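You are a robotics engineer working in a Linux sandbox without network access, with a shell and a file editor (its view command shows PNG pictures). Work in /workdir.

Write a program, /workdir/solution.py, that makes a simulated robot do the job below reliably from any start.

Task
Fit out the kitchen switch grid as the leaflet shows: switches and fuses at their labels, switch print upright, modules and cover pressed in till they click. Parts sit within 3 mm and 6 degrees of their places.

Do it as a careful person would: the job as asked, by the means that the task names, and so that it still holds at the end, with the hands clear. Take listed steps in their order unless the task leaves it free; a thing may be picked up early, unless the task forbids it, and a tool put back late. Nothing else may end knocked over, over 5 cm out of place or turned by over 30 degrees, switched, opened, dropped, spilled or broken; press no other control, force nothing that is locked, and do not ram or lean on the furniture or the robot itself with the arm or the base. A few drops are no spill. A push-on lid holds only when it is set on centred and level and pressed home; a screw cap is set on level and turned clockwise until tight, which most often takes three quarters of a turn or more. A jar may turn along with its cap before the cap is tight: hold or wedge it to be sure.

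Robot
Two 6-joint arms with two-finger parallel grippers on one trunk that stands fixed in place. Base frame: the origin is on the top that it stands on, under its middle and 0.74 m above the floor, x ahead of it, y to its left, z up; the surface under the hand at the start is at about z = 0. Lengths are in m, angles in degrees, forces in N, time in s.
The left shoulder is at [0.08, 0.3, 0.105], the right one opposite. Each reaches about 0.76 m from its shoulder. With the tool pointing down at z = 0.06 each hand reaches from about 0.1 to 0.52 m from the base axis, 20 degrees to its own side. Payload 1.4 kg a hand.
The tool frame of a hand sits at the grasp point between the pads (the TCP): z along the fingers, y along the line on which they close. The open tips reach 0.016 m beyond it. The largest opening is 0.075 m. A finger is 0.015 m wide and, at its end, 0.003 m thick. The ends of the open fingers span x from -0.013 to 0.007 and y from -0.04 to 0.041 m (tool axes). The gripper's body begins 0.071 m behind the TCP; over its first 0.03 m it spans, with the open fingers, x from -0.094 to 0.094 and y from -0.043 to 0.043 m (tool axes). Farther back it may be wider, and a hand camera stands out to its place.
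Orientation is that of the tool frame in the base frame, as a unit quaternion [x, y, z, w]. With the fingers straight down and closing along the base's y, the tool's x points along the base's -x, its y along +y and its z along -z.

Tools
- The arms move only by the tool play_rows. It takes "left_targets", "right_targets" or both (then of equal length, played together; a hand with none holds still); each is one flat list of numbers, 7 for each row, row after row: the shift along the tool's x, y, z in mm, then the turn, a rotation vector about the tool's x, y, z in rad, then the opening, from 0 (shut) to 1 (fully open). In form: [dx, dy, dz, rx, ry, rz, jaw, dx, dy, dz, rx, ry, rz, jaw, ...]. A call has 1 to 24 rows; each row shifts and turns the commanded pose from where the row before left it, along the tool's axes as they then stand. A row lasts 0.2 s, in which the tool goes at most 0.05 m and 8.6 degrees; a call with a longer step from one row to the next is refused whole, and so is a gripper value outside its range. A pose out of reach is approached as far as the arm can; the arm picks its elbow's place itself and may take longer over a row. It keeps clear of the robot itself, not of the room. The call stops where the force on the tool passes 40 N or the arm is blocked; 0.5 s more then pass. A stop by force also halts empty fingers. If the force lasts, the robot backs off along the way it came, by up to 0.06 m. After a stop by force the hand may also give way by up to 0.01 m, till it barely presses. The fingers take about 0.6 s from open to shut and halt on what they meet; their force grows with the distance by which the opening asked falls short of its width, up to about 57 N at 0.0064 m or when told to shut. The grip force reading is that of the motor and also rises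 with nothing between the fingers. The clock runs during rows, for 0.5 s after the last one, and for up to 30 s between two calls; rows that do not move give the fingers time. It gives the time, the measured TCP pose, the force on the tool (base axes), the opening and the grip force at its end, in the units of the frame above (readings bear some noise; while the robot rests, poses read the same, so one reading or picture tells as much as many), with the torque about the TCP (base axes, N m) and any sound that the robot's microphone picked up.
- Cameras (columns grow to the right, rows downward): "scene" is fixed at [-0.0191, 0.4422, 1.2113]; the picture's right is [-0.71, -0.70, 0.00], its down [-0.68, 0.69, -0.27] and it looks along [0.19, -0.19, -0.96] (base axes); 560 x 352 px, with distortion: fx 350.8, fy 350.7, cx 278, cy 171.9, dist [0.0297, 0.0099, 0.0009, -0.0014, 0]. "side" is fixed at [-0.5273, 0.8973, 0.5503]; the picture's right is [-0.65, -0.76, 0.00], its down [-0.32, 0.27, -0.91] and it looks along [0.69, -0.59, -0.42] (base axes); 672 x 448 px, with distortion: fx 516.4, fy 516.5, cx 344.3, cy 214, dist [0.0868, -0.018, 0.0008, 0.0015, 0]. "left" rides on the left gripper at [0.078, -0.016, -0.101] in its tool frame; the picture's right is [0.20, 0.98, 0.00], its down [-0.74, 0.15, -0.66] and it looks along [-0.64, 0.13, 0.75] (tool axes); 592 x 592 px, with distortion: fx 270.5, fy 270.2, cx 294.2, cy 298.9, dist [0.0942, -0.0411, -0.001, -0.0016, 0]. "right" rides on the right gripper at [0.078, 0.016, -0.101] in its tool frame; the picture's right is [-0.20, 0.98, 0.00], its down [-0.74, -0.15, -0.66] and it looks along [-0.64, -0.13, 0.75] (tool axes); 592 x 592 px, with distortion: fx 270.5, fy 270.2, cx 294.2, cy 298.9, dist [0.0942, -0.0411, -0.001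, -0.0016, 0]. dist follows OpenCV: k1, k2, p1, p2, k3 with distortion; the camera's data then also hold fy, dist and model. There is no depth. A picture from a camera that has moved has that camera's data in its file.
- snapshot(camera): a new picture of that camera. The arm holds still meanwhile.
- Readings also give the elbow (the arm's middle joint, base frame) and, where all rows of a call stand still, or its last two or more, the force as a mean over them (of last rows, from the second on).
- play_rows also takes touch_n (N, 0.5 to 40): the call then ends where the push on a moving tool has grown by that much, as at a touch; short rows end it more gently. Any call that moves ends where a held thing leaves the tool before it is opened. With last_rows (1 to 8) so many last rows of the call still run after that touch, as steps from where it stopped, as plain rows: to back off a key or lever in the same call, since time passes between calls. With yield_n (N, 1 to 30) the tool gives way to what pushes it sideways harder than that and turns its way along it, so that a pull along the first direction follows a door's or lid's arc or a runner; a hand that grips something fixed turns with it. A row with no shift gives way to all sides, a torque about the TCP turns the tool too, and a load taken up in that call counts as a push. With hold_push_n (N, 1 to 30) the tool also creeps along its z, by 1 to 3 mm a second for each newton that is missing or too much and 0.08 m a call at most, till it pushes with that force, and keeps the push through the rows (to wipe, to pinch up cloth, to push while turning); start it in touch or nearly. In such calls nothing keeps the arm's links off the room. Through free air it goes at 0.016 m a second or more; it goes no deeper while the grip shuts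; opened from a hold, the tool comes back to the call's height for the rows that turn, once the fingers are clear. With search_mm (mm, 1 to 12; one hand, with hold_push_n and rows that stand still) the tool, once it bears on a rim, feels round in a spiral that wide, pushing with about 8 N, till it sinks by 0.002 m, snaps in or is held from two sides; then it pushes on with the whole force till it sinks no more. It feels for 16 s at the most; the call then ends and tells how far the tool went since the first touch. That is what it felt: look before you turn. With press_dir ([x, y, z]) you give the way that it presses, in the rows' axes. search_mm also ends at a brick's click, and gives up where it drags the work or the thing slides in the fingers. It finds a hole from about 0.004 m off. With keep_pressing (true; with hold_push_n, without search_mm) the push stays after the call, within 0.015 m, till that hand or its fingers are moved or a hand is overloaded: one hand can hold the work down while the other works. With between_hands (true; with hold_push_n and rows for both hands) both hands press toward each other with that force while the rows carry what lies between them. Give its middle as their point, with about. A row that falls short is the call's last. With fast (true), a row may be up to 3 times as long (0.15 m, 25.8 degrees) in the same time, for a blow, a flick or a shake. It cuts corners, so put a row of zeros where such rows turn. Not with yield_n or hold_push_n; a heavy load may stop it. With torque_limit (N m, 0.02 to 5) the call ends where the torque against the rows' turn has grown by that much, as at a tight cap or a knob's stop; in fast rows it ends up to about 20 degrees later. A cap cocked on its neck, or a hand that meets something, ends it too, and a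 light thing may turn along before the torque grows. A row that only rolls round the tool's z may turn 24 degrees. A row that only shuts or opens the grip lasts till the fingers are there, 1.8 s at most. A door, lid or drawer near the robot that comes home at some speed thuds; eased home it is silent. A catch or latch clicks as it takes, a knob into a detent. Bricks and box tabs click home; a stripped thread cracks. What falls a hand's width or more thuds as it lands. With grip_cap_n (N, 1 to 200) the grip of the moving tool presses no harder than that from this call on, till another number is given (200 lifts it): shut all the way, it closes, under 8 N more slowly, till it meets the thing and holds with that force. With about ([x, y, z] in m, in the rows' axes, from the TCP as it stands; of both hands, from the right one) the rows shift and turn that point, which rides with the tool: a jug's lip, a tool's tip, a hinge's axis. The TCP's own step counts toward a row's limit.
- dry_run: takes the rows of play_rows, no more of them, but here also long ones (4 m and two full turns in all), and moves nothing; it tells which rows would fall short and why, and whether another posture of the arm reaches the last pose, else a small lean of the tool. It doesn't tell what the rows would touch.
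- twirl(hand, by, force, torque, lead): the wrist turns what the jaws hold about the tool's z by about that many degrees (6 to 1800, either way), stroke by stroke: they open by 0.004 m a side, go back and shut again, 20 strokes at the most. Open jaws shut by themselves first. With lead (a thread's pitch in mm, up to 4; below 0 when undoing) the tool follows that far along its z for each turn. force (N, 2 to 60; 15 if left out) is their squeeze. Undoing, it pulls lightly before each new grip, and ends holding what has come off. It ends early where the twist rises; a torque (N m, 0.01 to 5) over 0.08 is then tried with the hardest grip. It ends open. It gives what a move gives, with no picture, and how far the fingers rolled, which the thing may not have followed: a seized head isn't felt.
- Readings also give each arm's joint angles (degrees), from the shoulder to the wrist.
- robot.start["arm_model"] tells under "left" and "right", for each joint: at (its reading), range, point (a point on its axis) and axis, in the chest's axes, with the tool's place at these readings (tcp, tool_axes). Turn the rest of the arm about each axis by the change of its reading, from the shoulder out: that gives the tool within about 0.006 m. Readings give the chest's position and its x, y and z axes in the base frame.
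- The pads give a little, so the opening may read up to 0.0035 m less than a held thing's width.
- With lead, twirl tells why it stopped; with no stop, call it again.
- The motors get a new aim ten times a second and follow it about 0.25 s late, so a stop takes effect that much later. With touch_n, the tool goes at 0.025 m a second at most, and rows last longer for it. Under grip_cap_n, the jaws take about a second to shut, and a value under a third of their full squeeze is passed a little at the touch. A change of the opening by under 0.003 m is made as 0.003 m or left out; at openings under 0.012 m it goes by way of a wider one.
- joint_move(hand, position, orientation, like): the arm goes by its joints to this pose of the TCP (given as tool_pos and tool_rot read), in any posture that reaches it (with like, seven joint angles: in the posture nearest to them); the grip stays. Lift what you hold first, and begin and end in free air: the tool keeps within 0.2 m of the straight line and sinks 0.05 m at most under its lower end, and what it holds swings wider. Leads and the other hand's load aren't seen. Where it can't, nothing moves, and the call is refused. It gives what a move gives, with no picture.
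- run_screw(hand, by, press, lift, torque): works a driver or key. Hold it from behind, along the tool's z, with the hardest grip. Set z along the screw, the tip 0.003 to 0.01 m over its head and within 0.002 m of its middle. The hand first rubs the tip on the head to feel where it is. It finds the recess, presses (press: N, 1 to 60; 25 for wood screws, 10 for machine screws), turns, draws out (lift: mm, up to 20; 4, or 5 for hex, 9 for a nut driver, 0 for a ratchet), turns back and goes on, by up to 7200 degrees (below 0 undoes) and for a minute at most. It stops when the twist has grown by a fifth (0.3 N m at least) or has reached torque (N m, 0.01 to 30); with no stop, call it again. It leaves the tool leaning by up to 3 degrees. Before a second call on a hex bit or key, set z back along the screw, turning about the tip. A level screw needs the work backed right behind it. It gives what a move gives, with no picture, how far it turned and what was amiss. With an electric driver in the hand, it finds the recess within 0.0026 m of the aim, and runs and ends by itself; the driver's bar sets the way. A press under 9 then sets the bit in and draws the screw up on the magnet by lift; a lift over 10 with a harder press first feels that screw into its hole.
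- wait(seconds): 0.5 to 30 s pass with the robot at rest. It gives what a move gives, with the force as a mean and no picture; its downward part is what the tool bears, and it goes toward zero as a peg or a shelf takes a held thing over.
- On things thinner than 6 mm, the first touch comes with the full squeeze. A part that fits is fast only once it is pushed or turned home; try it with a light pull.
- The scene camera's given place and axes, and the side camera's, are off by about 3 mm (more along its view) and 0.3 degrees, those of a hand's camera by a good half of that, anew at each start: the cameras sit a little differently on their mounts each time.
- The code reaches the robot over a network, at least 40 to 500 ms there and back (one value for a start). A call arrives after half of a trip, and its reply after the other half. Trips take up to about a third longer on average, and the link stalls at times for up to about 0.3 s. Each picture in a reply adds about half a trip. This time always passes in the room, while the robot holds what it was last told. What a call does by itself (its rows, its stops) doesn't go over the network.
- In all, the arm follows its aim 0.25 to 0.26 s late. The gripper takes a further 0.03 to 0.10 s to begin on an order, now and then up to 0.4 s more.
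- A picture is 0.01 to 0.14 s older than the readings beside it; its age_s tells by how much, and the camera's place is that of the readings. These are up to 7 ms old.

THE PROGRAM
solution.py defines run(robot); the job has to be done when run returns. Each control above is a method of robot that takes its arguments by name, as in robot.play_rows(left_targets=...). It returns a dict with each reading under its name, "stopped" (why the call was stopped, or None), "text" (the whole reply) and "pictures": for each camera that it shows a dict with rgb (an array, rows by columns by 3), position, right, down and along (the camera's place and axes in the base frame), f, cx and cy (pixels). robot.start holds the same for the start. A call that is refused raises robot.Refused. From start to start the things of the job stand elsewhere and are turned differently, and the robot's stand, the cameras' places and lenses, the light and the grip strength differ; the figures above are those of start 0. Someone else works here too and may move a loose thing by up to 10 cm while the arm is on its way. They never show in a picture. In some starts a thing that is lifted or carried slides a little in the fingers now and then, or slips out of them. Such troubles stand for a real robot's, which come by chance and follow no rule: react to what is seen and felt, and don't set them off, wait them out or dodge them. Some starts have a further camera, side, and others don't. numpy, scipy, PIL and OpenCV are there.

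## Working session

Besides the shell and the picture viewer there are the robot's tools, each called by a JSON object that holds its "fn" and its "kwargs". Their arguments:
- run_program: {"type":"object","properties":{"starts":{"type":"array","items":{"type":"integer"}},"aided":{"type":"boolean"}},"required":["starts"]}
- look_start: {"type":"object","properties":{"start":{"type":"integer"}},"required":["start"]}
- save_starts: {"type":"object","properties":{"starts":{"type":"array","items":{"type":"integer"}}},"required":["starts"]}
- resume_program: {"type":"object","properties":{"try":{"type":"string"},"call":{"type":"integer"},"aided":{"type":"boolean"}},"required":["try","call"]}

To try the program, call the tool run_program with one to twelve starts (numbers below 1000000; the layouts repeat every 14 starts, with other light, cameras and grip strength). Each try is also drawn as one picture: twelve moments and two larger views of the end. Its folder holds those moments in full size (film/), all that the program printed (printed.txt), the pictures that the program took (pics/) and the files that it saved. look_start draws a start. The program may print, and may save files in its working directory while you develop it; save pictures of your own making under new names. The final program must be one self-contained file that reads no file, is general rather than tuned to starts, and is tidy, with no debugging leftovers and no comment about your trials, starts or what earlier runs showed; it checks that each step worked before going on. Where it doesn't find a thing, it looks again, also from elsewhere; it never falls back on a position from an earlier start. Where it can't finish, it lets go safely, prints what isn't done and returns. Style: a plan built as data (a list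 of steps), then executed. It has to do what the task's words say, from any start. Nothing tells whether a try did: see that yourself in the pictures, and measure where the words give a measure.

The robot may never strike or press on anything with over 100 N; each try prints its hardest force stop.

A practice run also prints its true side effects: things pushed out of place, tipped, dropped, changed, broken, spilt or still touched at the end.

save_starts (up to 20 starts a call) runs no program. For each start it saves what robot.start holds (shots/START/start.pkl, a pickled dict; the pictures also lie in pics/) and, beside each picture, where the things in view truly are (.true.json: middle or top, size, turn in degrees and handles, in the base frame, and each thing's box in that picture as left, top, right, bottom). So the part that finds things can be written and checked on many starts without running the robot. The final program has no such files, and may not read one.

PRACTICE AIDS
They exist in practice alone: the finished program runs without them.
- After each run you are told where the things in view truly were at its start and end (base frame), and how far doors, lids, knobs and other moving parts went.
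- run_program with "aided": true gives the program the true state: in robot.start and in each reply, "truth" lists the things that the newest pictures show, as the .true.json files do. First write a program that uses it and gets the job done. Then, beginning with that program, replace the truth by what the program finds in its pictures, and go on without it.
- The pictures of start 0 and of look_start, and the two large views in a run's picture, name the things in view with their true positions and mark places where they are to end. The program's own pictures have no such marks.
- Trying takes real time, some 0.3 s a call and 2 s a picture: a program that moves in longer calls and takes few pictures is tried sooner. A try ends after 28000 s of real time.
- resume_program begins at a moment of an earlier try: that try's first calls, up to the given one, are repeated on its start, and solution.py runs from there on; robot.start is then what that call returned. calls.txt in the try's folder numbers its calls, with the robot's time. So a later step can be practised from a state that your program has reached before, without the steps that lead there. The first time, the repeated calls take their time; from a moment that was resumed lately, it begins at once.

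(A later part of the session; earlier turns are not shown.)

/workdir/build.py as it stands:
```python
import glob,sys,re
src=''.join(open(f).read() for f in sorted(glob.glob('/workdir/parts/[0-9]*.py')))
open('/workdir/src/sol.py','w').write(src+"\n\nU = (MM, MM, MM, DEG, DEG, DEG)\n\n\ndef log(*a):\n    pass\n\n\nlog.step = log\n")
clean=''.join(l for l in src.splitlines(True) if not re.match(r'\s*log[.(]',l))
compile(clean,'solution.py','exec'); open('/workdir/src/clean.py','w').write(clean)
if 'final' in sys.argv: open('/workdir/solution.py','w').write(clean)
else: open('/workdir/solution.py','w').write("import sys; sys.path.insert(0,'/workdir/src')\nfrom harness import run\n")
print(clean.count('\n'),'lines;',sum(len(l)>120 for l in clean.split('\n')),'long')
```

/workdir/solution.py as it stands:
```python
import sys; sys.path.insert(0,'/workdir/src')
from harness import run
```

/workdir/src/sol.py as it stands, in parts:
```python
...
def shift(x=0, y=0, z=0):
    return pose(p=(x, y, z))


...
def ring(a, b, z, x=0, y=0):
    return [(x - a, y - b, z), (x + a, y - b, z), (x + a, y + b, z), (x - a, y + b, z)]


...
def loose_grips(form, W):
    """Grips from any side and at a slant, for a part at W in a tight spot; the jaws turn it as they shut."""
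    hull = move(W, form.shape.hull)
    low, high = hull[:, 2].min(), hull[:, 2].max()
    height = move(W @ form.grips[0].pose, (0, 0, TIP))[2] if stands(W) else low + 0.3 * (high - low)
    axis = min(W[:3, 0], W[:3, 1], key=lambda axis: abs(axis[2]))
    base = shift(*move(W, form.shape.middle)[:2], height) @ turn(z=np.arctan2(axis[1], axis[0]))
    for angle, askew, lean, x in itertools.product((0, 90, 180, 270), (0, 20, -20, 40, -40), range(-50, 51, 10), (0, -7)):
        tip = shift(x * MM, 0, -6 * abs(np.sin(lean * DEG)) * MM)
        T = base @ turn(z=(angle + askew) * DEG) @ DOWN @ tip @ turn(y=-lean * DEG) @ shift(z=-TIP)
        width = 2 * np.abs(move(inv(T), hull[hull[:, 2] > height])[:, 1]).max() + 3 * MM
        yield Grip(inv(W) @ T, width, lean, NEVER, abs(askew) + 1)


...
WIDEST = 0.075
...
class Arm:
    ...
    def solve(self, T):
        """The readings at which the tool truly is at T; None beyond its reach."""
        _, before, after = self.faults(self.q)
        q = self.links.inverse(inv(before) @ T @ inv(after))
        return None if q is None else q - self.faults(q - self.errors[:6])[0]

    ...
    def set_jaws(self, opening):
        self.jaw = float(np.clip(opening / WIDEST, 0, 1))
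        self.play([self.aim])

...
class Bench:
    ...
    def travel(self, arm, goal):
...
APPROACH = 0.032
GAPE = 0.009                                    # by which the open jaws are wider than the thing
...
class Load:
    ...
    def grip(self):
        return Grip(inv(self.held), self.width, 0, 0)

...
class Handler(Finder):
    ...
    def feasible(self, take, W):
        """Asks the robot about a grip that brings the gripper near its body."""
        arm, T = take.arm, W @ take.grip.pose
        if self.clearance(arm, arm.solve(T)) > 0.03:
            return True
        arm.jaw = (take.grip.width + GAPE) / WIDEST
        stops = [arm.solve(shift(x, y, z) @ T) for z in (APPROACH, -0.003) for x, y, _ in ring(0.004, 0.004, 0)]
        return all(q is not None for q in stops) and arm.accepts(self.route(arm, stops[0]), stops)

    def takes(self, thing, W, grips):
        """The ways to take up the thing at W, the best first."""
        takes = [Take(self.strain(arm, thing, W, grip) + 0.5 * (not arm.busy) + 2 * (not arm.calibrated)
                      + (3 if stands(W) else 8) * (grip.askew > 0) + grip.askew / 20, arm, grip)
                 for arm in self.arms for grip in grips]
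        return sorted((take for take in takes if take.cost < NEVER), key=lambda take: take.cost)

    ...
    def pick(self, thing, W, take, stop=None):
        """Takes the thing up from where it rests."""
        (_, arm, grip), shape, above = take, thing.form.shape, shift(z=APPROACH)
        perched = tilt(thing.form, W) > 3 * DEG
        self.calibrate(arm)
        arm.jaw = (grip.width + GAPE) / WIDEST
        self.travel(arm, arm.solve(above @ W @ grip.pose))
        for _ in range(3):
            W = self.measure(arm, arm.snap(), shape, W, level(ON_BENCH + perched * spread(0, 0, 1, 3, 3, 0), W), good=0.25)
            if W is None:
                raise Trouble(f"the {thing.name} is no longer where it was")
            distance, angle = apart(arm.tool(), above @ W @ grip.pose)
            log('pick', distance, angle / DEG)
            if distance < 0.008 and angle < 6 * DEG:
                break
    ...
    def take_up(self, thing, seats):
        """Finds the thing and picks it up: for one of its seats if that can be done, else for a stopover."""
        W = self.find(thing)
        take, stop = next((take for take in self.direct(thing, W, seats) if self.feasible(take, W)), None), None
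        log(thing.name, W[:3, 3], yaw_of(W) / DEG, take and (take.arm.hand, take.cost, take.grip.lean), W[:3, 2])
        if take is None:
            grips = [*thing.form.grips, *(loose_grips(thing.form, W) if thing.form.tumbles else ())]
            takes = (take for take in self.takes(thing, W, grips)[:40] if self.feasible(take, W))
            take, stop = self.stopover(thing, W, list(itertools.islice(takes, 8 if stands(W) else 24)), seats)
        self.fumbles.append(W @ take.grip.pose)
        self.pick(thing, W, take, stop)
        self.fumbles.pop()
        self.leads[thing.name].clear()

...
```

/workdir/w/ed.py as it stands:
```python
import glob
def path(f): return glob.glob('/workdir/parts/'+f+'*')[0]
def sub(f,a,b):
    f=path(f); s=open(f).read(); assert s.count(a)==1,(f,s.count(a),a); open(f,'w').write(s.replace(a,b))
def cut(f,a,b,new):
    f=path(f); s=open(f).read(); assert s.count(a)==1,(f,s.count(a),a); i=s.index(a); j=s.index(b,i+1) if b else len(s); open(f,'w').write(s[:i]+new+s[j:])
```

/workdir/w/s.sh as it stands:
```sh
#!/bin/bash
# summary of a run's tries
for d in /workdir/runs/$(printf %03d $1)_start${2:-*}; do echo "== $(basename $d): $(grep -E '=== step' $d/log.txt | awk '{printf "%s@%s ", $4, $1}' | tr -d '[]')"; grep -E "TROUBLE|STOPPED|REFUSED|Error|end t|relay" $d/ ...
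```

```bash
cd /workdir/w && cat > e1.py <<'EOF'
from ed import *
sub('40','''    for angle, askew, lean, x in itertools.product((0, 90, 180, 270), (0, 20, -20, 40, -40), range(-50, 51, 10), (0, -7)):
''','''    ways = ((0, 0), (0, -7), (15, 0), (-15, 0), (30, 0), (-30, 0))
    for angle, (askew, x), lean in itertools.product((0, 90, 180, 270), ways, range(-50, 51, 10)):
''')
sub('70','''        """Asks the robot about a grip that brings the gripper near its body."""''','''        """Asks the robot about a grip that brings the gripper near its body; it reckons with the jaws as they stand."""''')
sub('70','''        arm.jaw = (take.grip.width + GAPE) / WIDEST
        stops = [arm.solve(shift(x, y, z) @ T) for z in (APPROACH, -0.003) for x, y, _ in ring(0.004, 0.004, 0)]
''','''        arm.set_jaws(take.grip.width + GAPE)
        stops = [arm.solve(shift(x, y, z) @ T) for z in (APPROACH, -0.002) for x, y, _ in ring(0.003, 0.003, 0)]
''')
sub('70',"grip.askew / 20, arm, grip)","grip.askew / 4, arm, grip)")
sub('70','''        arm.jaw = (grip.width + GAPE) / WIDEST
        self.travel(arm, arm.solve(above''','''        arm.set_jaws(grip.width + GAPE)
        self.travel(arm, arm.solve(above''')
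sub('70',"self.takes(thing, W, grips)[:40]","self.takes(thing, W, grips)[:60]")
EOF
python e1.py && cd .. && python build.py && echo '{"steps":[0,7,8,9,10,11,12]}' > cfg.json && grep -n "runs\|layout" -r w/s.sh >/dev/null
```

```text
2034 lines; 28 long
```

{"fn": "run_program", "kwargs": {"starts": [60,74,88,76,59,102]}}

```text
start 60: the program ran to its end; ended at 578 s after 349 calls; force stops 0; side effects: none; picture: runs/034_start60/film.png
truly, at the start (base frame, m): thirteen amp fuse carrier middle [0.185, -0.646, 0.023], turned -147.0 degrees; three amp fuse carrier middle [0.114, -0.622, 0.023], turned -147.0 degrees; three amp fuse carrier middle [0.223, -0.621, 0.023], turned -147.0 degrees; thirteen amp fuse carrier middle [0.192, -0.572, 0.023], turned -147.0 degrees; five amp fuse carrier middle [0.153, -0.597, 0.023], turned -147.0 degrees; thirteen amp fuse carrier middle [0.146, -0.671, 0.023], turned -147.0 degrees; locking frame middle [0.407, 0.097, 0.018], turned -92.0 degrees; oven switch module middle [0.279, 0.056, 0.019], turned -93.0 degrees; hob switch module middle [0.12, -0.055, 0.019], turned -124.0 degrees; hood switch module middle [0.275, 0.124, 0.019], turned -89.0 degrees; microwave switch module middle [0.194, 0.115, 0.019], turned -74.0 degrees; fridge switch module middle [0.216, 0.0, 0.019], turned -72.0 degrees; washer switch module middle [0.407, -0.089, 0.019], turned -118.0 degrees; fuse module middle [0.143, -0.353, 0.017], turned -79.0 degrees; fuse module middle [0.107, -0.436, 0.017], turned -63.0 degrees; fuse module middle [0.085, -0.496, 0.017], turned -118.0 degrees
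truly, at the end (base frame, m): thirteen amp fuse carrier middle [0.185, -0.646, 0.023], turned -147.0 degrees; three amp fuse carrier middle [0.115, -0.622, 0.023], turned -147.0 degrees; three amp fuse carrier middle [0.223, -0.621, 0.023], turned -147.0 degrees; thirteen amp fuse carrier middle [0.193, -0.572, 0.023], turned -147.0 degrees; five amp fuse carrier middle [0.153, -0.597, 0.023], turned -147.0 degrees; thirteen amp fuse carrier middle [0.146, -0.671, 0.023], turned -147.0 degrees; locking frame middle [0.407, 0.097, 0.018], turned -92.0 degrees; oven switch module middle [0.279, 0.056, 0.019], turned -93.0 degrees; hob switch module middle [0.12, -0.055, 0.019], turned -124.0 degrees; hood switch module middle [0.275, 0.124, 0.019], turned -89.0 degrees; microwave switch module middle [0.194, 0.115, 0.019], turned -74.0 degrees; fridge switch module middle [0.216, 0.0, 0.019], turned -72.0 degrees; washer switch module middle [0.407, -0.089, 0.019], turned -118.0 degrees; fuse module middle [0.231, -0.135, 0.041], turned -90.0 degrees; fuse module middle [0.231, -0.239, 0.041], turned 90.0 degrees; fuse module middle [0.231, -0.265, 0.041], turned 90.0 degrees
The grid is fitted out.

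start 74: the program ran to its end; ended at 469 s after 299 calls; force stops 0; side effects: none; picture: runs/034_start74/film.png
truly, at the start (base frame, m): thirteen amp fuse carrier middle [0.185, -0.646, 0.023], turned -147.0 degrees; three amp fuse carrier middle [0.114, -0.622, 0.023], turned -147.0 degrees; three amp fuse carrier middle [0.223, -0.621, 0.023], turned -147.0 degrees; thirteen amp fuse carrier middle [0.192, -0.572, 0.023], turned -147.0 degrees; five amp fuse carrier middle [0.153, -0.597, 0.023], turned -147.0 degrees; thirteen amp fuse carrier middle [0.146, -0.671, 0.023], turned -147.0 degrees; locking frame middle [0.407, 0.097, 0.018], turned -92.0 degrees; oven switch module middle [0.279, 0.056, 0.019], turned -93.0 degrees; hob switch module middle [0.12, -0.055, 0.019], turned -124.0 degrees; hood switch module middle [0.275, 0.124, 0.019], turned -89.0 degrees; microwave switch module middle [0.194, 0.115, 0.019], turned -74.0 degrees; fridge switch module middle [0.216, 0.0, 0.019], turned -72.0 degrees; washer switch module middle [0.407, -0.089, 0.019], turned -118.0 degrees; fuse module middle [0.143, -0.353, 0.017], turned -79.0 degrees; fuse module middle [0.107, -0.436, 0.017], turned -63.0 degrees; fuse module middle [0.085, -0.496, 0.017], turned -118.0 degrees
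truly, at the end (base frame, m): thirteen amp fuse carrier middle [0.185, -0.646, 0.023], turned -147.0 degrees; three amp fuse carrier middle [0.114, -0.622, 0.023], turned -147.0 degrees; three amp fuse carrier middle [0.223, -0.621, 0.023], turned -147.0 degrees; thirteen amp fuse carrier middle [0.192, -0.572, 0.023], turned -147.0 degrees; five amp fuse carrier middle [0.153, -0.597, 0.023], turned -147.0 degrees; thirteen amp fuse carrier middle [0.146, -0.671, 0.023], turned -147.0 degrees; locking frame middle [0.407, 0.097, 0.018], turned -92.0 degrees; oven switch module middle [0.279, 0.056, 0.019], turned -93.0 degrees; hob switch module middle [0.12, -0.055, 0.019], turned -124.0 degrees; hood switch module middle [0.275, 0.124, 0.019], turned -89.0 degrees; microwave switch module middle [0.194, 0.115, 0.019], turned -74.0 degrees; fridge switch module middle [0.216, 0.0, 0.019], turned -72.0 degrees; washer switch module middle [0.407, -0.089, 0.019], turned -118.0 degrees; fuse module middle [0.231, -0.135, 0.041], turned -90.0 degrees; fuse module middle [0.231, -0.239, 0.041], turned 90.0 degrees; fuse module middle [0.231, -0.265, 0.041], turned 90.0 degrees
The grid is fitted out.

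start 88: the program ran to its end; ended at 430 s after 300 calls; force stops 0; side effects: none; picture: runs/034_start88/film.png
truly, at the start (base frame, m): thirteen amp fuse carrier middle [0.185, -0.646, 0.023], turned -147.0 degrees; three amp fuse carrier middle [0.114, -0.622, 0.023], turned -147.0 degrees; three amp fuse carrier middle [0.223, -0.621, 0.023], turned -147.0 degrees; thirteen amp fuse carrier middle [0.192, -0.572, 0.023], turned -147.0 degrees; five amp fuse carrier middle [0.153, -0.597, 0.023], turned -147.0 degrees; thirteen amp fuse carrier middle [0.146, -0.671, 0.023], turned -147.0 degrees; locking frame middle [0.407, 0.097, 0.018], turned -92.0 degrees; oven switch module middle [0.279, 0.056, 0.019], turned -93.0 degrees; hob switch module middle [0.12, -0.055, 0.019], turned -124.0 degrees; hood switch module middle [0.275, 0.124, 0.019], turned -89.0 degrees; microwave switch module middle [0.194, 0.115, 0.019], turned -74.0 degrees; fridge switch module middle [0.216, 0.0, 0.019], turned -72.0 degrees; washer switch module middle [0.407, -0.089, 0.019], turned -118.0 degrees; fuse module middle [0.143, -0.353, 0.017], turned -79.0 degrees; fuse module middle [0.107, -0.436, 0.017], turned -63.0 degrees; fuse module middle [0.085, -0.496, 0.017], turned -118.0 degrees
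truly, at the end (base frame, m): thirteen amp fuse carrier middle [0.185, -0.646, 0.023], turned -147.0 degrees; three amp fuse carrier middle [0.114, -0.622, 0.023], turned -147.0 degrees; three amp fuse carrier middle [0.223, -0.621, 0.023], turned -147.0 degrees; thirteen amp fuse carrier middle [0.192, -0.572, 0.023], turned -147.0 degrees; five amp fuse carrier middle [0.153, -0.597, 0.023], turned -147.0 degrees; thirteen amp fuse carrier middle [0.146, -0.671, 0.023], turned -147.0 degrees; locking frame middle [0.407, 0.097, 0.018], turned -92.0 degrees; oven switch module middle [0.279, 0.056, 0.019], turned -93.0 degrees; hob switch module middle [0.12, -0.055, 0.019], turned -124.0 degrees; hood switch module middle [0.275, 0.124, 0.019], turned -89.0 degrees; microwave switch module middle [0.194, 0.115, 0.019], turned -74.0 degrees; fridge switch module middle [0.216, 0.0, 0.019], turned -72.0 degrees; washer switch module middle [0.407, -0.089, 0.019], turned -118.0 degrees; fuse module middle [0.231, -0.135, 0.041], turned -90.0 degrees; fuse module middle [0.231, -0.239, 0.041], turned 90.0 degrees; fuse module middle [0.231, -0.265, 0.041], turned 90.0 degrees
The grid is fitted out.

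start 76: the program ran to its end; ended at 956 s after 482 calls; force stops 1, the hardest at 40 N; side effects: none; picture: runs/034_start76/film.png
truly, at the start (base frame, m): thirteen amp fuse carrier middle [0.201, -0.642, 0.023], turned -175.0 degrees; three amp fuse carrier middle [0.15, -0.589, 0.023], turned -175.0 degrees; three amp fuse carrier middle [0.246, -0.638, 0.023], turned -175.0 degrees; thirteen amp fuse carrier middle [0.241, -0.58, 0.023], turned -175.0 degrees; five amp fuse carrier middle [0.195, -0.584, 0.023], turned -175.0 degrees; thirteen amp fuse carrier middle [0.155, -0.646, 0.023], turned -175.0 degrees; locking frame middle [0.425, 0.053, 0.018], turned -87.0 degrees; oven switch module middle [0.302, 0.054, 0.019], turned -92.0 degrees; hob switch module middle [0.123, -0.085, 0.019], turned -114.0 degrees; hood switch module middle [0.258, 0.158, 0.019], turned -79.0 degrees; microwave switch module middle [0.19, 0.096, 0.019], turned -87.0 degrees; fridge switch module middle [0.121, 0.062, 0.019], turned -68.0 degrees; washer switch module middle [0.288, -0.008, 0.019], turned -120.0 degrees; fuse module middle [0.149, -0.356, 0.017], turned -111.0 degrees; fuse module middle [0.138, -0.434, 0.017], turned -96.0 degrees; fuse module middle [0.134, -0.492, 0.017], turned -99.0 degrees
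truly, at the end (base frame, m): thirteen amp fuse carrier middle [0.201, -0.642, 0.023], turned -175.0 degrees; three amp fuse carrier middle [0.15, -0.589, 0.023], turned -175.0 degrees; three amp fuse carrier middle [0.246, -0.638, 0.023], turned -175.0 degrees; thirteen amp fuse carrier middle [0.241, -0.58, 0.023], turned -175.0 degrees; five amp fuse carrier middle [0.195, -0.584, 0.023], turned -175.0 degrees; thirteen amp fuse carrier middle [0.155, -0.646, 0.023], turned -175.0 degrees; locking frame middle [0.425, 0.053, 0.018], turned -87.0 degrees; oven switch module middle [0.302, 0.054, 0.019], turned -92.0 degrees; hob switch module middle [0.123, -0.085, 0.019], turned -114.0 degrees; hood switch module middle [0.258, 0.158, 0.019], turned -79.0 degrees; microwave switch module middle [0.19, 0.096, 0.019], turned -87.0 degrees; fridge switch module middle [0.121, 0.062, 0.019], turned -68.0 degrees; washer switch module middle [0.288, -0.008, 0.019], turned -120.0 degrees; fuse module middle [0.231, -0.135, 0.041], turned 90.0 degrees; fuse module middle [0.231, -0.213, 0.041], turned 89.0 degrees; fuse module middle [0.231, -0.239, 0.041], turned 90.0 degrees
Could not yet fit the hood's fuse module: stopped in row 4 (right hand): the held thing left the tool; the commanded pose is now the measured one
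Could not yet fit the hood's fuse module: stopped in row 6 (right hand): the held thing left the tool; the commanded pose is now the measured one
Could not yet fit the hood's fuse module: stopped in row 1 (right hand): the force on the tool passed its limit at 40 N (the readings are from after the stop); the commanded pose is now the measured one
The grid is fitted out.

start 59: the program ran to its end; ended at 580 s after 349 calls; force stops 0; side effects: none; picture: runs/034_start59/film.png
truly, at the start (base frame, m): thirteen amp fuse carrier middle [0.264, -0.434, 0.023], turned -178.0 degrees; three amp fuse carrier middle [0.216, -0.377, 0.023], turned -178.0 degrees; three amp fuse carrier middle [0.31, -0.433, 0.023], turned -178.0 degrees; thirteen amp fuse carrier middle [0.308, -0.375, 0.023], turned -178.0 degrees; five amp fuse carrier middle [0.262, -0.376, 0.023], turned -178.0 degrees; thirteen amp fuse carrier middle [0.218, -0.435, 0.023], turned -178.0 degrees; locking frame middle [0.419, 0.237, 0.018], turned -103.0 degrees; oven switch module middle [0.262, 0.251, 0.019], turned -80.0 degrees; hob switch module middle [0.12, 0.184, 0.019], turned -132.0 degrees; hood switch module middle [0.285, 0.327, 0.019], turned -103.0 degrees; microwave switch module middle [0.17, 0.3, 0.019], turned -71.0 degrees; fridge switch module middle [0.214, 0.167, 0.019], turned -74.0 degrees; washer switch module middle [0.282, 0.17, 0.019], turned -86.0 degrees; fuse module middle [0.104, -0.061, 0.017], turned -91.0 degrees; fuse module middle [0.138, -0.162, 0.017], turned -67.0 degrees; fuse module middle [0.178, -0.293, 0.017], turned -114.0 degrees
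truly, at the end (base frame, m): thirteen amp fuse carrier middle [0.264, -0.434, 0.023], turned -178.0 degrees; three amp fuse carrier middle [0.216, -0.377, 0.023], turned -178.0 degrees; three amp fuse carrier middle [0.31, -0.433, 0.023], turned -178.0 degrees; thirteen amp fuse carrier middle [0.308, -0.375, 0.023], turned -178.0 degrees; five amp fuse carrier middle [0.262, -0.376, 0.023], turned -178.0 degrees; thirteen amp fuse carrier middle [0.218, -0.435, 0.023], turned -178.0 degrees; locking frame middle [0.419, 0.237, 0.018], turned -103.0 degrees; oven switch module middle [0.262, 0.251, 0.019], turned -80.0 degrees; hob switch module middle [0.12, 0.184, 0.019], turned -132.0 degrees; hood switch module middle [0.285, 0.327, 0.019], turned -103.0 degrees; microwave switch module middle [0.17, 0.3, 0.019], turned -71.0 degrees; fridge switch module middle [0.214, 0.167, 0.019], turned -74.0 degrees; washer switch module middle [0.282, 0.17, 0.019], turned -86.0 degrees; fuse module middle [0.231, 0.065, 0.041], turned -90.0 degrees; fuse module middle [0.231, 0.013, 0.041], turned -90.0 degrees; fuse module middle [0.231, -0.065, 0.041], turned -90.0 degrees
Could not yet fit the oven's fuse module: the fuse module is no longer where it was
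The grid is fitted out.

start 102: the program ran to its end; ended at 486 s after 322 calls; force stops 0; side effects: none; picture: runs/034_start102/film.png
truly, at the start (base frame, m): thirteen amp fuse carrier middle [0.185, -0.646, 0.023], turned -147.0 degrees; three amp fuse carrier middle [0.114, -0.622, 0.023], turned -147.0 degrees; three amp fuse carrier middle [0.223, -0.621, 0.023], turned -147.0 degrees; thirteen amp fuse carrier middle [0.192, -0.572, 0.023], turned -147.0 degrees; five amp fuse carrier middle [0.153, -0.597, 0.023], turned -147.0 degrees; thirteen amp fuse carrier middle [0.146, -0.671, 0.023], turned -147.0 degrees; locking frame middle [0.407, 0.097, 0.018], turned -92.0 degrees; oven switch module middle [0.279, 0.056, 0.019], turned -93.0 degrees; hob switch module middle [0.12, -0.055, 0.019], turned -124.0 degrees; hood switch module middle [0.275, 0.124, 0.019], turned -89.0 degrees; microwave switch module middle [0.194, 0.115, 0.019], turned -74.0 degrees; fridge switch module middle [0.216, 0.0, 0.019], turned -72.0 degrees; washer switch module middle [0.407, -0.089, 0.019], turned -118.0 degrees; fuse module middle [0.143, -0.353, 0.017], turned -79.0 degrees; fuse module middle [0.107, -0.436, 0.017], turned -63.0 degrees; fuse module middle [0.085, -0.496, 0.017], turned -118.0 degrees
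truly, at the end (base frame, m): thirteen amp fuse carrier middle [0.185, -0.646, 0.023], turned -147.0 degrees; three amp fuse carrier middle [0.114, -0.622, 0.023], turned -147.0 degrees; three amp fuse carrier middle [0.223, -0.621, 0.023], turned -147.0 degrees; thirteen amp fuse carrier middle [0.192, -0.572, 0.023], turned -147.0 degrees; five amp fuse carrier middle [0.153, -0.597, 0.023], turned -147.0 degrees; thirteen amp fuse carrier middle [0.146, -0.671, 0.023], turned -147.0 degrees; locking frame middle [0.407, 0.097, 0.018], turned -92.0 degrees; oven switch module middle [0.279, 0.056, 0.019], turned -93.0 degrees; hob switch module middle [0.12, -0.055, 0.019], turned -124.0 degrees; hood switch module middle [0.275, 0.124, 0.019], turned -89.0 degrees; microwave switch module middle [0.194, 0.115, 0.019], turned -74.0 degrees; fridge switch module middle [0.216, 0.0, 0.019], turned -72.0 degrees; washer switch module middle [0.407, -0.089, 0.019], turned -118.0 degrees; fuse module middle [0.231, -0.135, 0.041], turned -90.0 degrees; fuse module middle [0.231, -0.239, 0.041], turned -90.0 degrees; fuse module middle [0.231, -0.265, 0.041], turned -90.0 degrees
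The grid is fitted out.
```

```bash
cd /workdir && w/s.sh 34 '*' 20; grep -n -A200 "=== step 9" runs/034_start76/log.txt | grep -v errors | cut -c1-200 | head -150
```

```text
== 034_start102: 0@0 7@16 8@154 9@195 10@223 11@251 12@293 
[96] relay 16.9097 ('right', -30, np.float64(0.04451077149007271), array([ 0.26, -0.5 ,  0.  ]), array([0., 0., 1.]))
[322] end t 485.7 real 595 cpu 44
== 034_start59: 0@0 7@16 8@41 9@102 10@136 11@235 12@271 7@307 
[39] TROUBLE the fuse module is no longer where it was
[178] relay 2.2684 ('right', -20, 0.0234, array([ 0.32, -0.2 ,  0.  ]), array([0., 0., 1.]))
[349] end t 580.0 real 759 cpu 99
== 034_start60: 0@0 7@16 8@139 9@167 10@196 11@233 12@306 
[88] relay 19.404 ('right', -30, np.float64(0.04457196175633499), array([ 0.26, -0.5 ,  0.  ]), array([0., 0., 1.]))
[257] relay 3.8703 ('right', 0, 0.0234, array([ 0.26, -0.5 ,  0.  ]), array([0., 0., 1.]))
[349] end t 578.0 real 752 cpu 59
== 034_start74: 0@0 7@16 8@144 9@173 10@202 11@231 12@263 
[94] relay 18.4093 ('right', -30, np.float64(0.04453932892431181), array([ 0.26, -0.5 ,  0.  ]), array([0., 0., 1.]))
[299] end t 468.7 real 581 cpu 43
== 034_start76: 0@0 7@16 8@122 9@150 10@166 11@206 12@240 9@277 9@369 9@404 
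[78] relay 5.9959 ('right', -20, np.float64(0.02646454199533665), array([ 0.32, -0.38,  0.  ]), array([0., 0., 1.]))
[164] STOPPED stopped in row 4 (right hand): the held thing left the tool; the commanded pose is now the measured one
[164] TROUBLE stopped in row 4 (right hand): the held thing left the tool; the commanded pose is now the measured one
[298] relay 16.5787 ('right', 80, 0.038200000000000005, array([ 0.27, -0.49,  0.01]), array([-0.7 , -0.71,  0.1 ]))
[327] relay 4.3957 ('right', -50, 0.0344, array([ 0.26, -0.44,  0.  ]), array([0., 0., 1.]))
[329] relay 4.3957 ('right', -50, 0.0344, array([ 0.2, -0.5,  0. ]), array([0., 0., 1.]))
[367] STOPPED stopped in row 6 (right hand): the held thing left the tool; the commanded pose is now the measured one
[367] TROUBLE stopped in row 6 (right hand): the held thing left the tool; the commanded pose is now the measured one
[393] relay 2.8957 ('right', -50, 0.0344, array([ 0.32, -0.4 ,  0.  ]), array([0., 0., 1.]))
[402] STOPPED stopped in row 1 (right hand): the force on the tool passed its limit at 40 N (the readings are from after the stop)
[402] TROUBLE stopped in row 1 (right hand): the force on the tool passed its limit at 40 N (the readings are from after the stop)
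[422] relay 4.4376 ('right', 60, 0.0344, array([ 0.32, -0.4 ,  0.  ]), array([0., 0., 1.]))
[482] end t 956.0 real 1460 cpu 307
== 034_start88: 0@0 7@16 8@140 9@166 10@203 11@236 12@265 
[91] relay 18.6466 ('right', -30, np.float64(0.0445397710142211), array([ 0.26, -0.5 ,  0.  ]), array([0., 0., 1.]))
[300] end t 430.4 real 542 cpu 43
73:[150] === step 9 t 193.5 real 255 MB 218 fit the hood's fuse module
74-[154]   sighted 154 fuse module [ 223.83 -389.4    16.51] 0 0.5463 True
75-[154]   sighted 154 fuse module [ 142.9  -433.94   16.86] 0 0.636 True
76-[154]   sighted 154 fuse module [ 206.46 -517.08   16.98] 0 0.5963 True
77-[154]   sighted 154 fuse module [ 138.78 -491.91   16.19] 0 0.6342 True
78-[154]   sighted 154 fuse module [ 223.94 -389.47   16.27] 0 0.5461 True
79-[154]   measure part 154 0.52 [-0.1   0.25 -0.57  0.02 -0.16  0.02] ('at', array([ 224.08, -389.37,   -0.97]), np.float64(-113.2))
80-[154] fuse module [ 0.22 -0.39 -0.  ] -113.1991 ('right', np.float64(0.409826562244167), 0) [0. 0. 1.]
81-[157]   measure part 157 0.65 [ 0.05 -0.23  0.6   0.01 -0.26  0.94] ('at', array([ 223.9 , -389.23,   -0.54]), np.float64(-112.3))
82-[157] pick 0.0027 0.8554
83-[162] opening 0.0329 [-0.1  0.5  0.3] [ 0.27  0.    0.59 -0.    0.08  0.  ]
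84-[163] gauge 0.63 [-0.17  0.11  0.03 -0.06 -0.3   0.06] 0.0329
85-[164] STOPPED stopped in row 4 (right hand): the held thing left the tool; the commanded pose is now the measured one
86-[164] TROUBLE stopped in row 4 (right hand): the held thing left the tool; the commanded pose is now the measured one
88-[166] === step 10 t 218.7 real 280 MB 218 fit the microwave's fuse module
89-[169]   sighted 169 fuse module [ 142.78 -433.89   16.76] 0 0.6393 True
90-[169]   sighted 169 fuse module [ 206.33 -517.13   16.62] 0 0.6097 True
91-[169]   sighted 169 fuse module [ 138.64 -491.79   15.94] 0 0.6155 True
92-[171]   sighted 171 fuse module [ 143.06 -434.06   16.56] 0 0.5975 True
93-[171]   sighted 171 fuse module [ 138.94 -491.38   16.68] 0 0.5816 True
94-[171]   sighted 171 fuse module [ 207.   -517.71   16.05] 0 0.604 True
95-[171]   sighted 171 fuse module [ 143.06 -434.05   16.59] 0 0.5983 True
96-[174]   second 174 0.5673 -0.0379 [-0.32 -0.48  0.37 -0.    0.   -0.17] [ 0. -0.  1.]
97-[176] fuse module [ 0.14 -0.43  0.  ] -95.749 ('right', np.float64(9.417827133439971e-05), 0) [ 0. -0.  1.]
98-[180]   measure part 180 0.64 [ 0.47  0.77 -0.43  0.01 -0.29 -0.27] ('at', array([ 143.25, -433.98,   -0.52]), np.float64(-96.0))
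99-[180] pick 0.002 0.8369
100-[184] opening 0.0329 [-1.3 -0.3  3.7] [ 0.28 -0.    0.23  0.    0.04 -0.  ]
101-[185] gauge 0.62 [-0.67  0.09  0.07 -0.01 -0.32 -0.  ] 0.0329
102-[189] drift 0.4472
103-[189]   measure grid 189 0.67 [-0.23 -0.18 -0.51 -0.08  0.03  0.06] 
104-[189] miss [ 0.48  0.18 17.25  0.   -0.1  -0.22]
105-[195] drift 0.2828
106-[195]   measure grid 195 0.69 [ 0.42  0.14  0.09 -0.09 -0.03 -0.08] 
107-[195] miss [ 0.78  0.04 -0.44  0.1  -0.03  0.1 ]
108-[197] drift 0.4472
109-[197]   measure grid 197 0.68 [ 0.33  0.14  0.15 -0.   -0.02 -0.05] 
110-[197] miss [ 0.31 -0.51  0.27 -0.12  0.04  0.08]
111-[198]     [ 0.96 -0.42 11.76 -0.14 -0.23 -0.08] [-0.1 -0.1  4.6] 2
112-[199]     [ 0.82 -0.06  5.9  -0.25 -0.34 -0.17] [-0.8  1.2  7.1] 2
113-[200]     press 10 [ 235.22 -216.35   70.53] [-1.2  1.7 14.9] 0
114-[201]     press 15 [ 235.14 -216.48   69.06] [-2.3  0.8 20. ] 0
115-[202]     press 20 [ 234.78 -216.69   67.85] [ 0.5 -0.1 23. ] 0
116-[203]     press 25 [ 233.88 -217.04   63.4 ] [-0.5  1.2 24.8] 1
117-[204]     [ 0.52  0.63  0.02 -0.19 -0.39 -0.49] [-2.9 -1.2  2. ] 1
119-[206] === step 11 t 285.2 real 364 MB 221 fit the fridge's fuse module
120-[206]   sighted 174 fuse module [ 142.27 -433.5    17.53] 0 0.5511 True
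121-[206]   sighted 174 fuse module [ 139.21 -491.29   15.77] 0 0.5305 True
122-[206]   sighted 174 fuse module [ 207.03 -517.02   15.8 ] 0 0.5477 True
123-[206]   sighted 174 fuse module [ 142.29 -433.5    17.49] 0 0.5497 True
124-[210]   sighted 210 fuse module [ 139.54 -491.31   16.36] 0 0.6231 True
125-[210]   sighted 210 fuse module [ 207.63 -517.45   15.78] 0 0.5743 True
126-[210]   sighted 210 fuse module [ 139.54 -491.29   16.4 ] 0 0.6228 True
127-[213]   second 213 0.5958 0.5729 [ 0.42 -0.95  1.17 -0.    0.   -0.29] [-0. -0.  1.]
128-[213] fuse module [ 0.14 -0.49  0.  ] -99.5426 ('right', np.float64(9.417827133173517e-05), 0) [-0. -0.  1.]
129-[217]   measure part 217 0.61 [ 0.21  1.03 -0.59  0.03 -0.21 -0.11] ('at', array([ 139.38, -491.75,   -0.64]), np.float64(-99.7))
130-[217] pick 0.0029 0.3213
131-[221] opening 0.0332 [-0.3  0.6  1.9] [-0.19  0.   -0.01 -0.   -0.15 -0.  ]
132-[222] gauge 0.62 [ 0.64  0.07  0.61  0.01 -0.2  -0.11] 0.0332
133-[226] drift 0.4472
134-[226]   measure grid 226 0.63 [-0.14 -0.12  0.1  -0.05  0.05  0.05] 
135-[226] miss [ 1.67 -0.63 17.58 -0.03 -0.36  0.01]
136-[232] drift 0.2828
137-[232]   measure grid 232 0.64 [-0.3  -0.19 -0.15 -0.11  0.06  0.03] 
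138-[232] miss [ 0.33  0.18 -0.35  0.07  0.11  0.13]
139-[233]     [ 0.39  0.2  11.32 -0.03  0.03  0.03] [0.  0.2 4.8] 3
140-[234]     [ 0.47 -0.13  5.41 -0.19 -0.05  0.03] [-0.1 -0.3  7.1] 3
141-[235]     press 10 [ 235.4  -241.43   69.99] [-0.5  0.6 15.4] 0
142-[236]     press 15 [ 235.34 -241.47   68.42] [ 0.1  0.4 19.9] 0
143-[237]     press 20 [ 235.13 -241.53   65.71] [ 0.2  0.  22.2] 1
144-[238]     [ 0.09  0.12  0.15  0.01  0.14 -0.06] [-1.2 -1.6  3.2] 1
146-[240] === step 12 t 350.2 real 443 MB 222 fit the washer's fuse module
147-[240]   sighted 213 fuse module [ 137.89 -491.39   18.29] 0 0.5873 True
148-[240]   sighted 213 fuse module [ 206.38 -517.64   16.29] 0 0.6259 True
149-[240]   sighted 213 fuse module [ 138.03 -491.43   18.06] 0 0.5865 True
150-[244]   sighted 244 fuse module [ 207.19 -517.33   16.81] 0 0.6192 True
151-[244]   sighted 244 fuse module [ 207.19 -517.33   16.81] 0 0.6183 True
152-[247]   second 247 0.5719 -0.4319 [-0.03 -0.59 -0.25 -0.    0.    0.09] [-0. -0.  1.]
153-[247] fuse module [ 0.21 -0.52  0.  ] -95.0639 ('right', np.float64(9.417827133528789e-05), 0) [-0. -0.  1.]
154-[251]   measure part 251 0.63 [ 0.09  0.39 -0.33  0.03 -0.2  -0.44] ('at', array([ 206.94, -517.27,   -0.4 ]), np.float64(-95.5))
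155-[251] pick 0.0025 0.603
156-[255] opening 0.0329 [-0.5 -0.1  1.2] [-0.22  0.   -0.39 -0.   -0.03 -0.  ]
157-[256] gauge 0.61 [-0.17  0.12  0.81 -0.09 -0.3   0.  ] 0.0329
158-[260] drift 0.4472
159-[260]   measure grid 260 0.63 [ 0.05  0.06 -0.07 -0.05 -0.01 -0.01] 
160-[260] miss [ 1.9   0.7  18.62 -0.16 -0.27  0.48]
161-[268] drift 0.2828
162-[268]   measure grid 268 0.64 [ 0.29  0.03  0.23 -0.14  0.04 -0.07] 
163-[268] miss [ 0.27  0.1  -1.06  0.14  0.18  0.04]
164-[269]     [ 0.64 -0.74 11.09 -0.09 -0.24  0.03] [-0.1  0.3  2.9] 4
165-[270]     [ 0.57 -0.37  5.73 -0.16 -0.3   0.03] [-0.2  0.8  7.4] 4
166-[271]     press 10 [ 235.25 -268.62   70.48] [-0.6  1.9 16.2] 0
167-[272]     press 15 [ 235.17 -268.65   69.18] [ 0.1  1.  20. ] 0
168-[273]     press 20 [ 234.7  -268.65   67.24] [ 0.7  1.  22.8] 0
169-[274]     press 25 [ 233.65 -269.09   63.87] [ 0.2  0.2 22.6] 1
170-[275]     [ 0.53 -0.04  0.01 -0.25 -0.39  0.13] [-2.4  0.3  1.7] 1
172:[277] === step 9 t 420.2 real 536 MB 225 fit the hood's fuse module
173-[277]   sighted 247 fuse module [ 206.57 -517.08   16.7 ] 0 0.5356 True
174-[277]   sighted 247 fuse module [ 206.49 -517.08   16.83] 0 0.5358 True
175-[277]   sighted 80 fuse module [ 287.62 -456.35   16.48] 0 0.5947 True
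176-[277]   sighted 80 fuse module [ 223.83 -389.05   16.85] 0 0.6709 True
177-[277]   sighted 14 fuse module [ 223.07 -391.64   16.09] 0 0.5818 True
178-[277]   sighted 7 fuse module [ 223.2  -389.74   17.48] 0 0.5984 True
179-[277]   sighted 247 fuse module [ 205.6  -517.14   18.56] 0 0.5367 True
180-[277]   sighted 247 fuse module [ 232.66 -364.48   11.97] 84 0.487 True
181-[281]   sighted 281 fuse module [ 232.65 -364.54   11.77] 84 0.5011 True
182-[284]   second 284 0.4877 -1.2572 [-0.92 -0.17  0.05  0.26  0.    0.03] [-0.01  0.99  0.1 ]
183-[284] fuse module [ 0.23 -0.38  0.01] -89.38 None [-0.01  0.99  0.1 ]
184-[298] relay 16.5787 ('right', 80, 0.038200000000000005, array([ 0.27, -0.49,  0.01]), array([-0.7 , -0.71,  0.1 ]))
185-[304]   measure part 304 0.57 [-0.18 -1.19  0.27 -0.2   0.26  0.01] ('at', array([ 231.57, -381.17,   10.2 ]), np.float64(-89.5))
186-[304] pick 0.0021 0.3891
187-[308] opening 0.037 [-0.5  1.8  0.9] [-0.78  0.   -0.93 -0.   -0.2   0.  ]
188-[309] gauge 0.58 [0.76 0.1  0.01 0.08 0.35 0.21] 0.037
189-[314] drift 0.4472
190-[317] set down [-1.03 -1.19 -0.34 -0.15  0.19  0.14] [-0.4 -0.1  6.2]
191-[324]   sighted 324 fuse module [ 261.37 -500.6    11.37] 84 0.5205 True
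192-[327]   second 327 0.481 -2.5264 [ 1.73 -0.08 -0.49  0.11 -0.   -0.01] [-0.7 -0.7  0.1]
193-[327] fuse module [ 0.27 -0.49  0.01] -134.974 None [-0.7 -0.7  0.1]
194-[327] relay 4.3957 ('right', -50, 0.0344, array([ 0.26, -0.44,  0.  ]), array([0., 0., 1.]))
195-[329] relay 4.3957 ('right', -50, 0.0344, array([ 0.2, -0.5,  0. ]), array([0., 0., 1.]))
196-[335]   measure part 335 0.62 [ 0.72 -1.53 -0.77  0.22 -0.12 -0.24] ('at', array([ 272.99, -487.11,    9.82]), np.float64(-136.0))
197-[335] pick 0.0012 0.4466
198-[338] opening 0.0329 [0.  0.6 2.3] [ 1.49  0.    1.76  0.    0.14 -0.  ]
199-[339] gauge 0.67 [-0.33  0.15 -0.75 -0.12 -0.1   0.1 ] 0.0329
200-[344] drift 0.6
201-[347] set down [ 0.94  1.45 -0.58  0.47 -0.36  0.11] [-2.1  0.4  6. ]
202-[354]   sighted 354 fuse module [ 199.15 -498.9    16.94] 0 0.5994 True
203-[354]   sighted 354 fuse module [ 199.15 -498.92   16.91] 0 0.5991 True
204-[357]   second 357 0.5723 -0.4857 [ 0.23  0.3  -0.39  0.   -0.    0.37] [-0. -0.  1.]
205-[357] fuse module [ 0.2 -0.5  0. ] -0.1184 ('right', np.float64(9.417827133262335e-05), 0) [-0. -0.  1.]
206-[360]   measure part 360 0.55 [ 0.32  0.19 -0.46  0.1  -0.33 -0.25] ('at', array([ 199.6 , -498.47,   -0.34]), np.float64(-0.4))
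207-[360] pick 0.0009 1.1278
208-[364] opening 0.0329 [ 0.3 -0.2  2.7] [ 0.05 -0.   -0.6  -0.   -0.1   0.  ]
209-[365] gauge 0.53 [-0.41  0.11  0.16 -0.11 -0.46  0.02] 0.0329
210-[367] STOPPED stopped in row 6 (right hand): the held thing left the tool; the commanded pose is now the measured one
211-[367] TROUBLE stopped in row 6 (right hand): the held thing left the tool; the commanded pose is now the measured one
213:[369] === step 9 t 677.4 real 959 MB 235 fit the hood's fuse module
214-[369]   sighted 357 fuse module [ 199.23 -498.67   16.88] 0 0.5577 True
215-[369]   sighted 357 fuse module [ 199.23 -498.68   16.89] 0 0.558 True
216-[369]   sighted 357 fuse module [ 199.23 -498.67   16.87] 0 0.558 True
217-[369]   sighted 354 fuse module [ 199.04 -498.87   17.11] 0 0.5989 True
218-[378]   sighted 378 fuse module [ 168.14 -495.66   10.53] 84 0.5023 True
219-[381]   second 381 0.506 -2.0541 [   0.41    0.14   -0.61    0.     -0.42 -179.97] [-0.99  0.02  0.1 ]
220-[381] fuse module [ 0.19 -0.5   0.01] -0.9248 None [-0.99  0.02  0.1 ]
221-[393] relay 2.8957 ('right', -50, 0.0344, array([ 0.32, -0.4 ,  0.  ]), array([0., 0., 1.]))
222-[398]   measure part 398 0.58 [-1.    0.58 -1.5  -0.12  0.25 -0.18] ('at', array([ 186.93, -495.89,    9.5 ]), np.float64(-1.7))
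223-[398] pick 0.0023 0.4483
224-[402] STOPPED stopped in row 1 (right hand): the force on the tool passed its limit at 40 N (the readings are from after the stop); the commanded pose is now the measured one
225-[402] TROUBLE stopped in row 1 (right hand): the force on the tool passed its limit at 40 N (the readings are from after the stop); the commanded pose is now the measured one
227:[404] === step 9 t 801.8 real 1184 MB 311 fit the hood's fuse module
228-[407]   sighted 407 fuse module [ 168.83 -495.32   10.94] 84 0.4833 True
```

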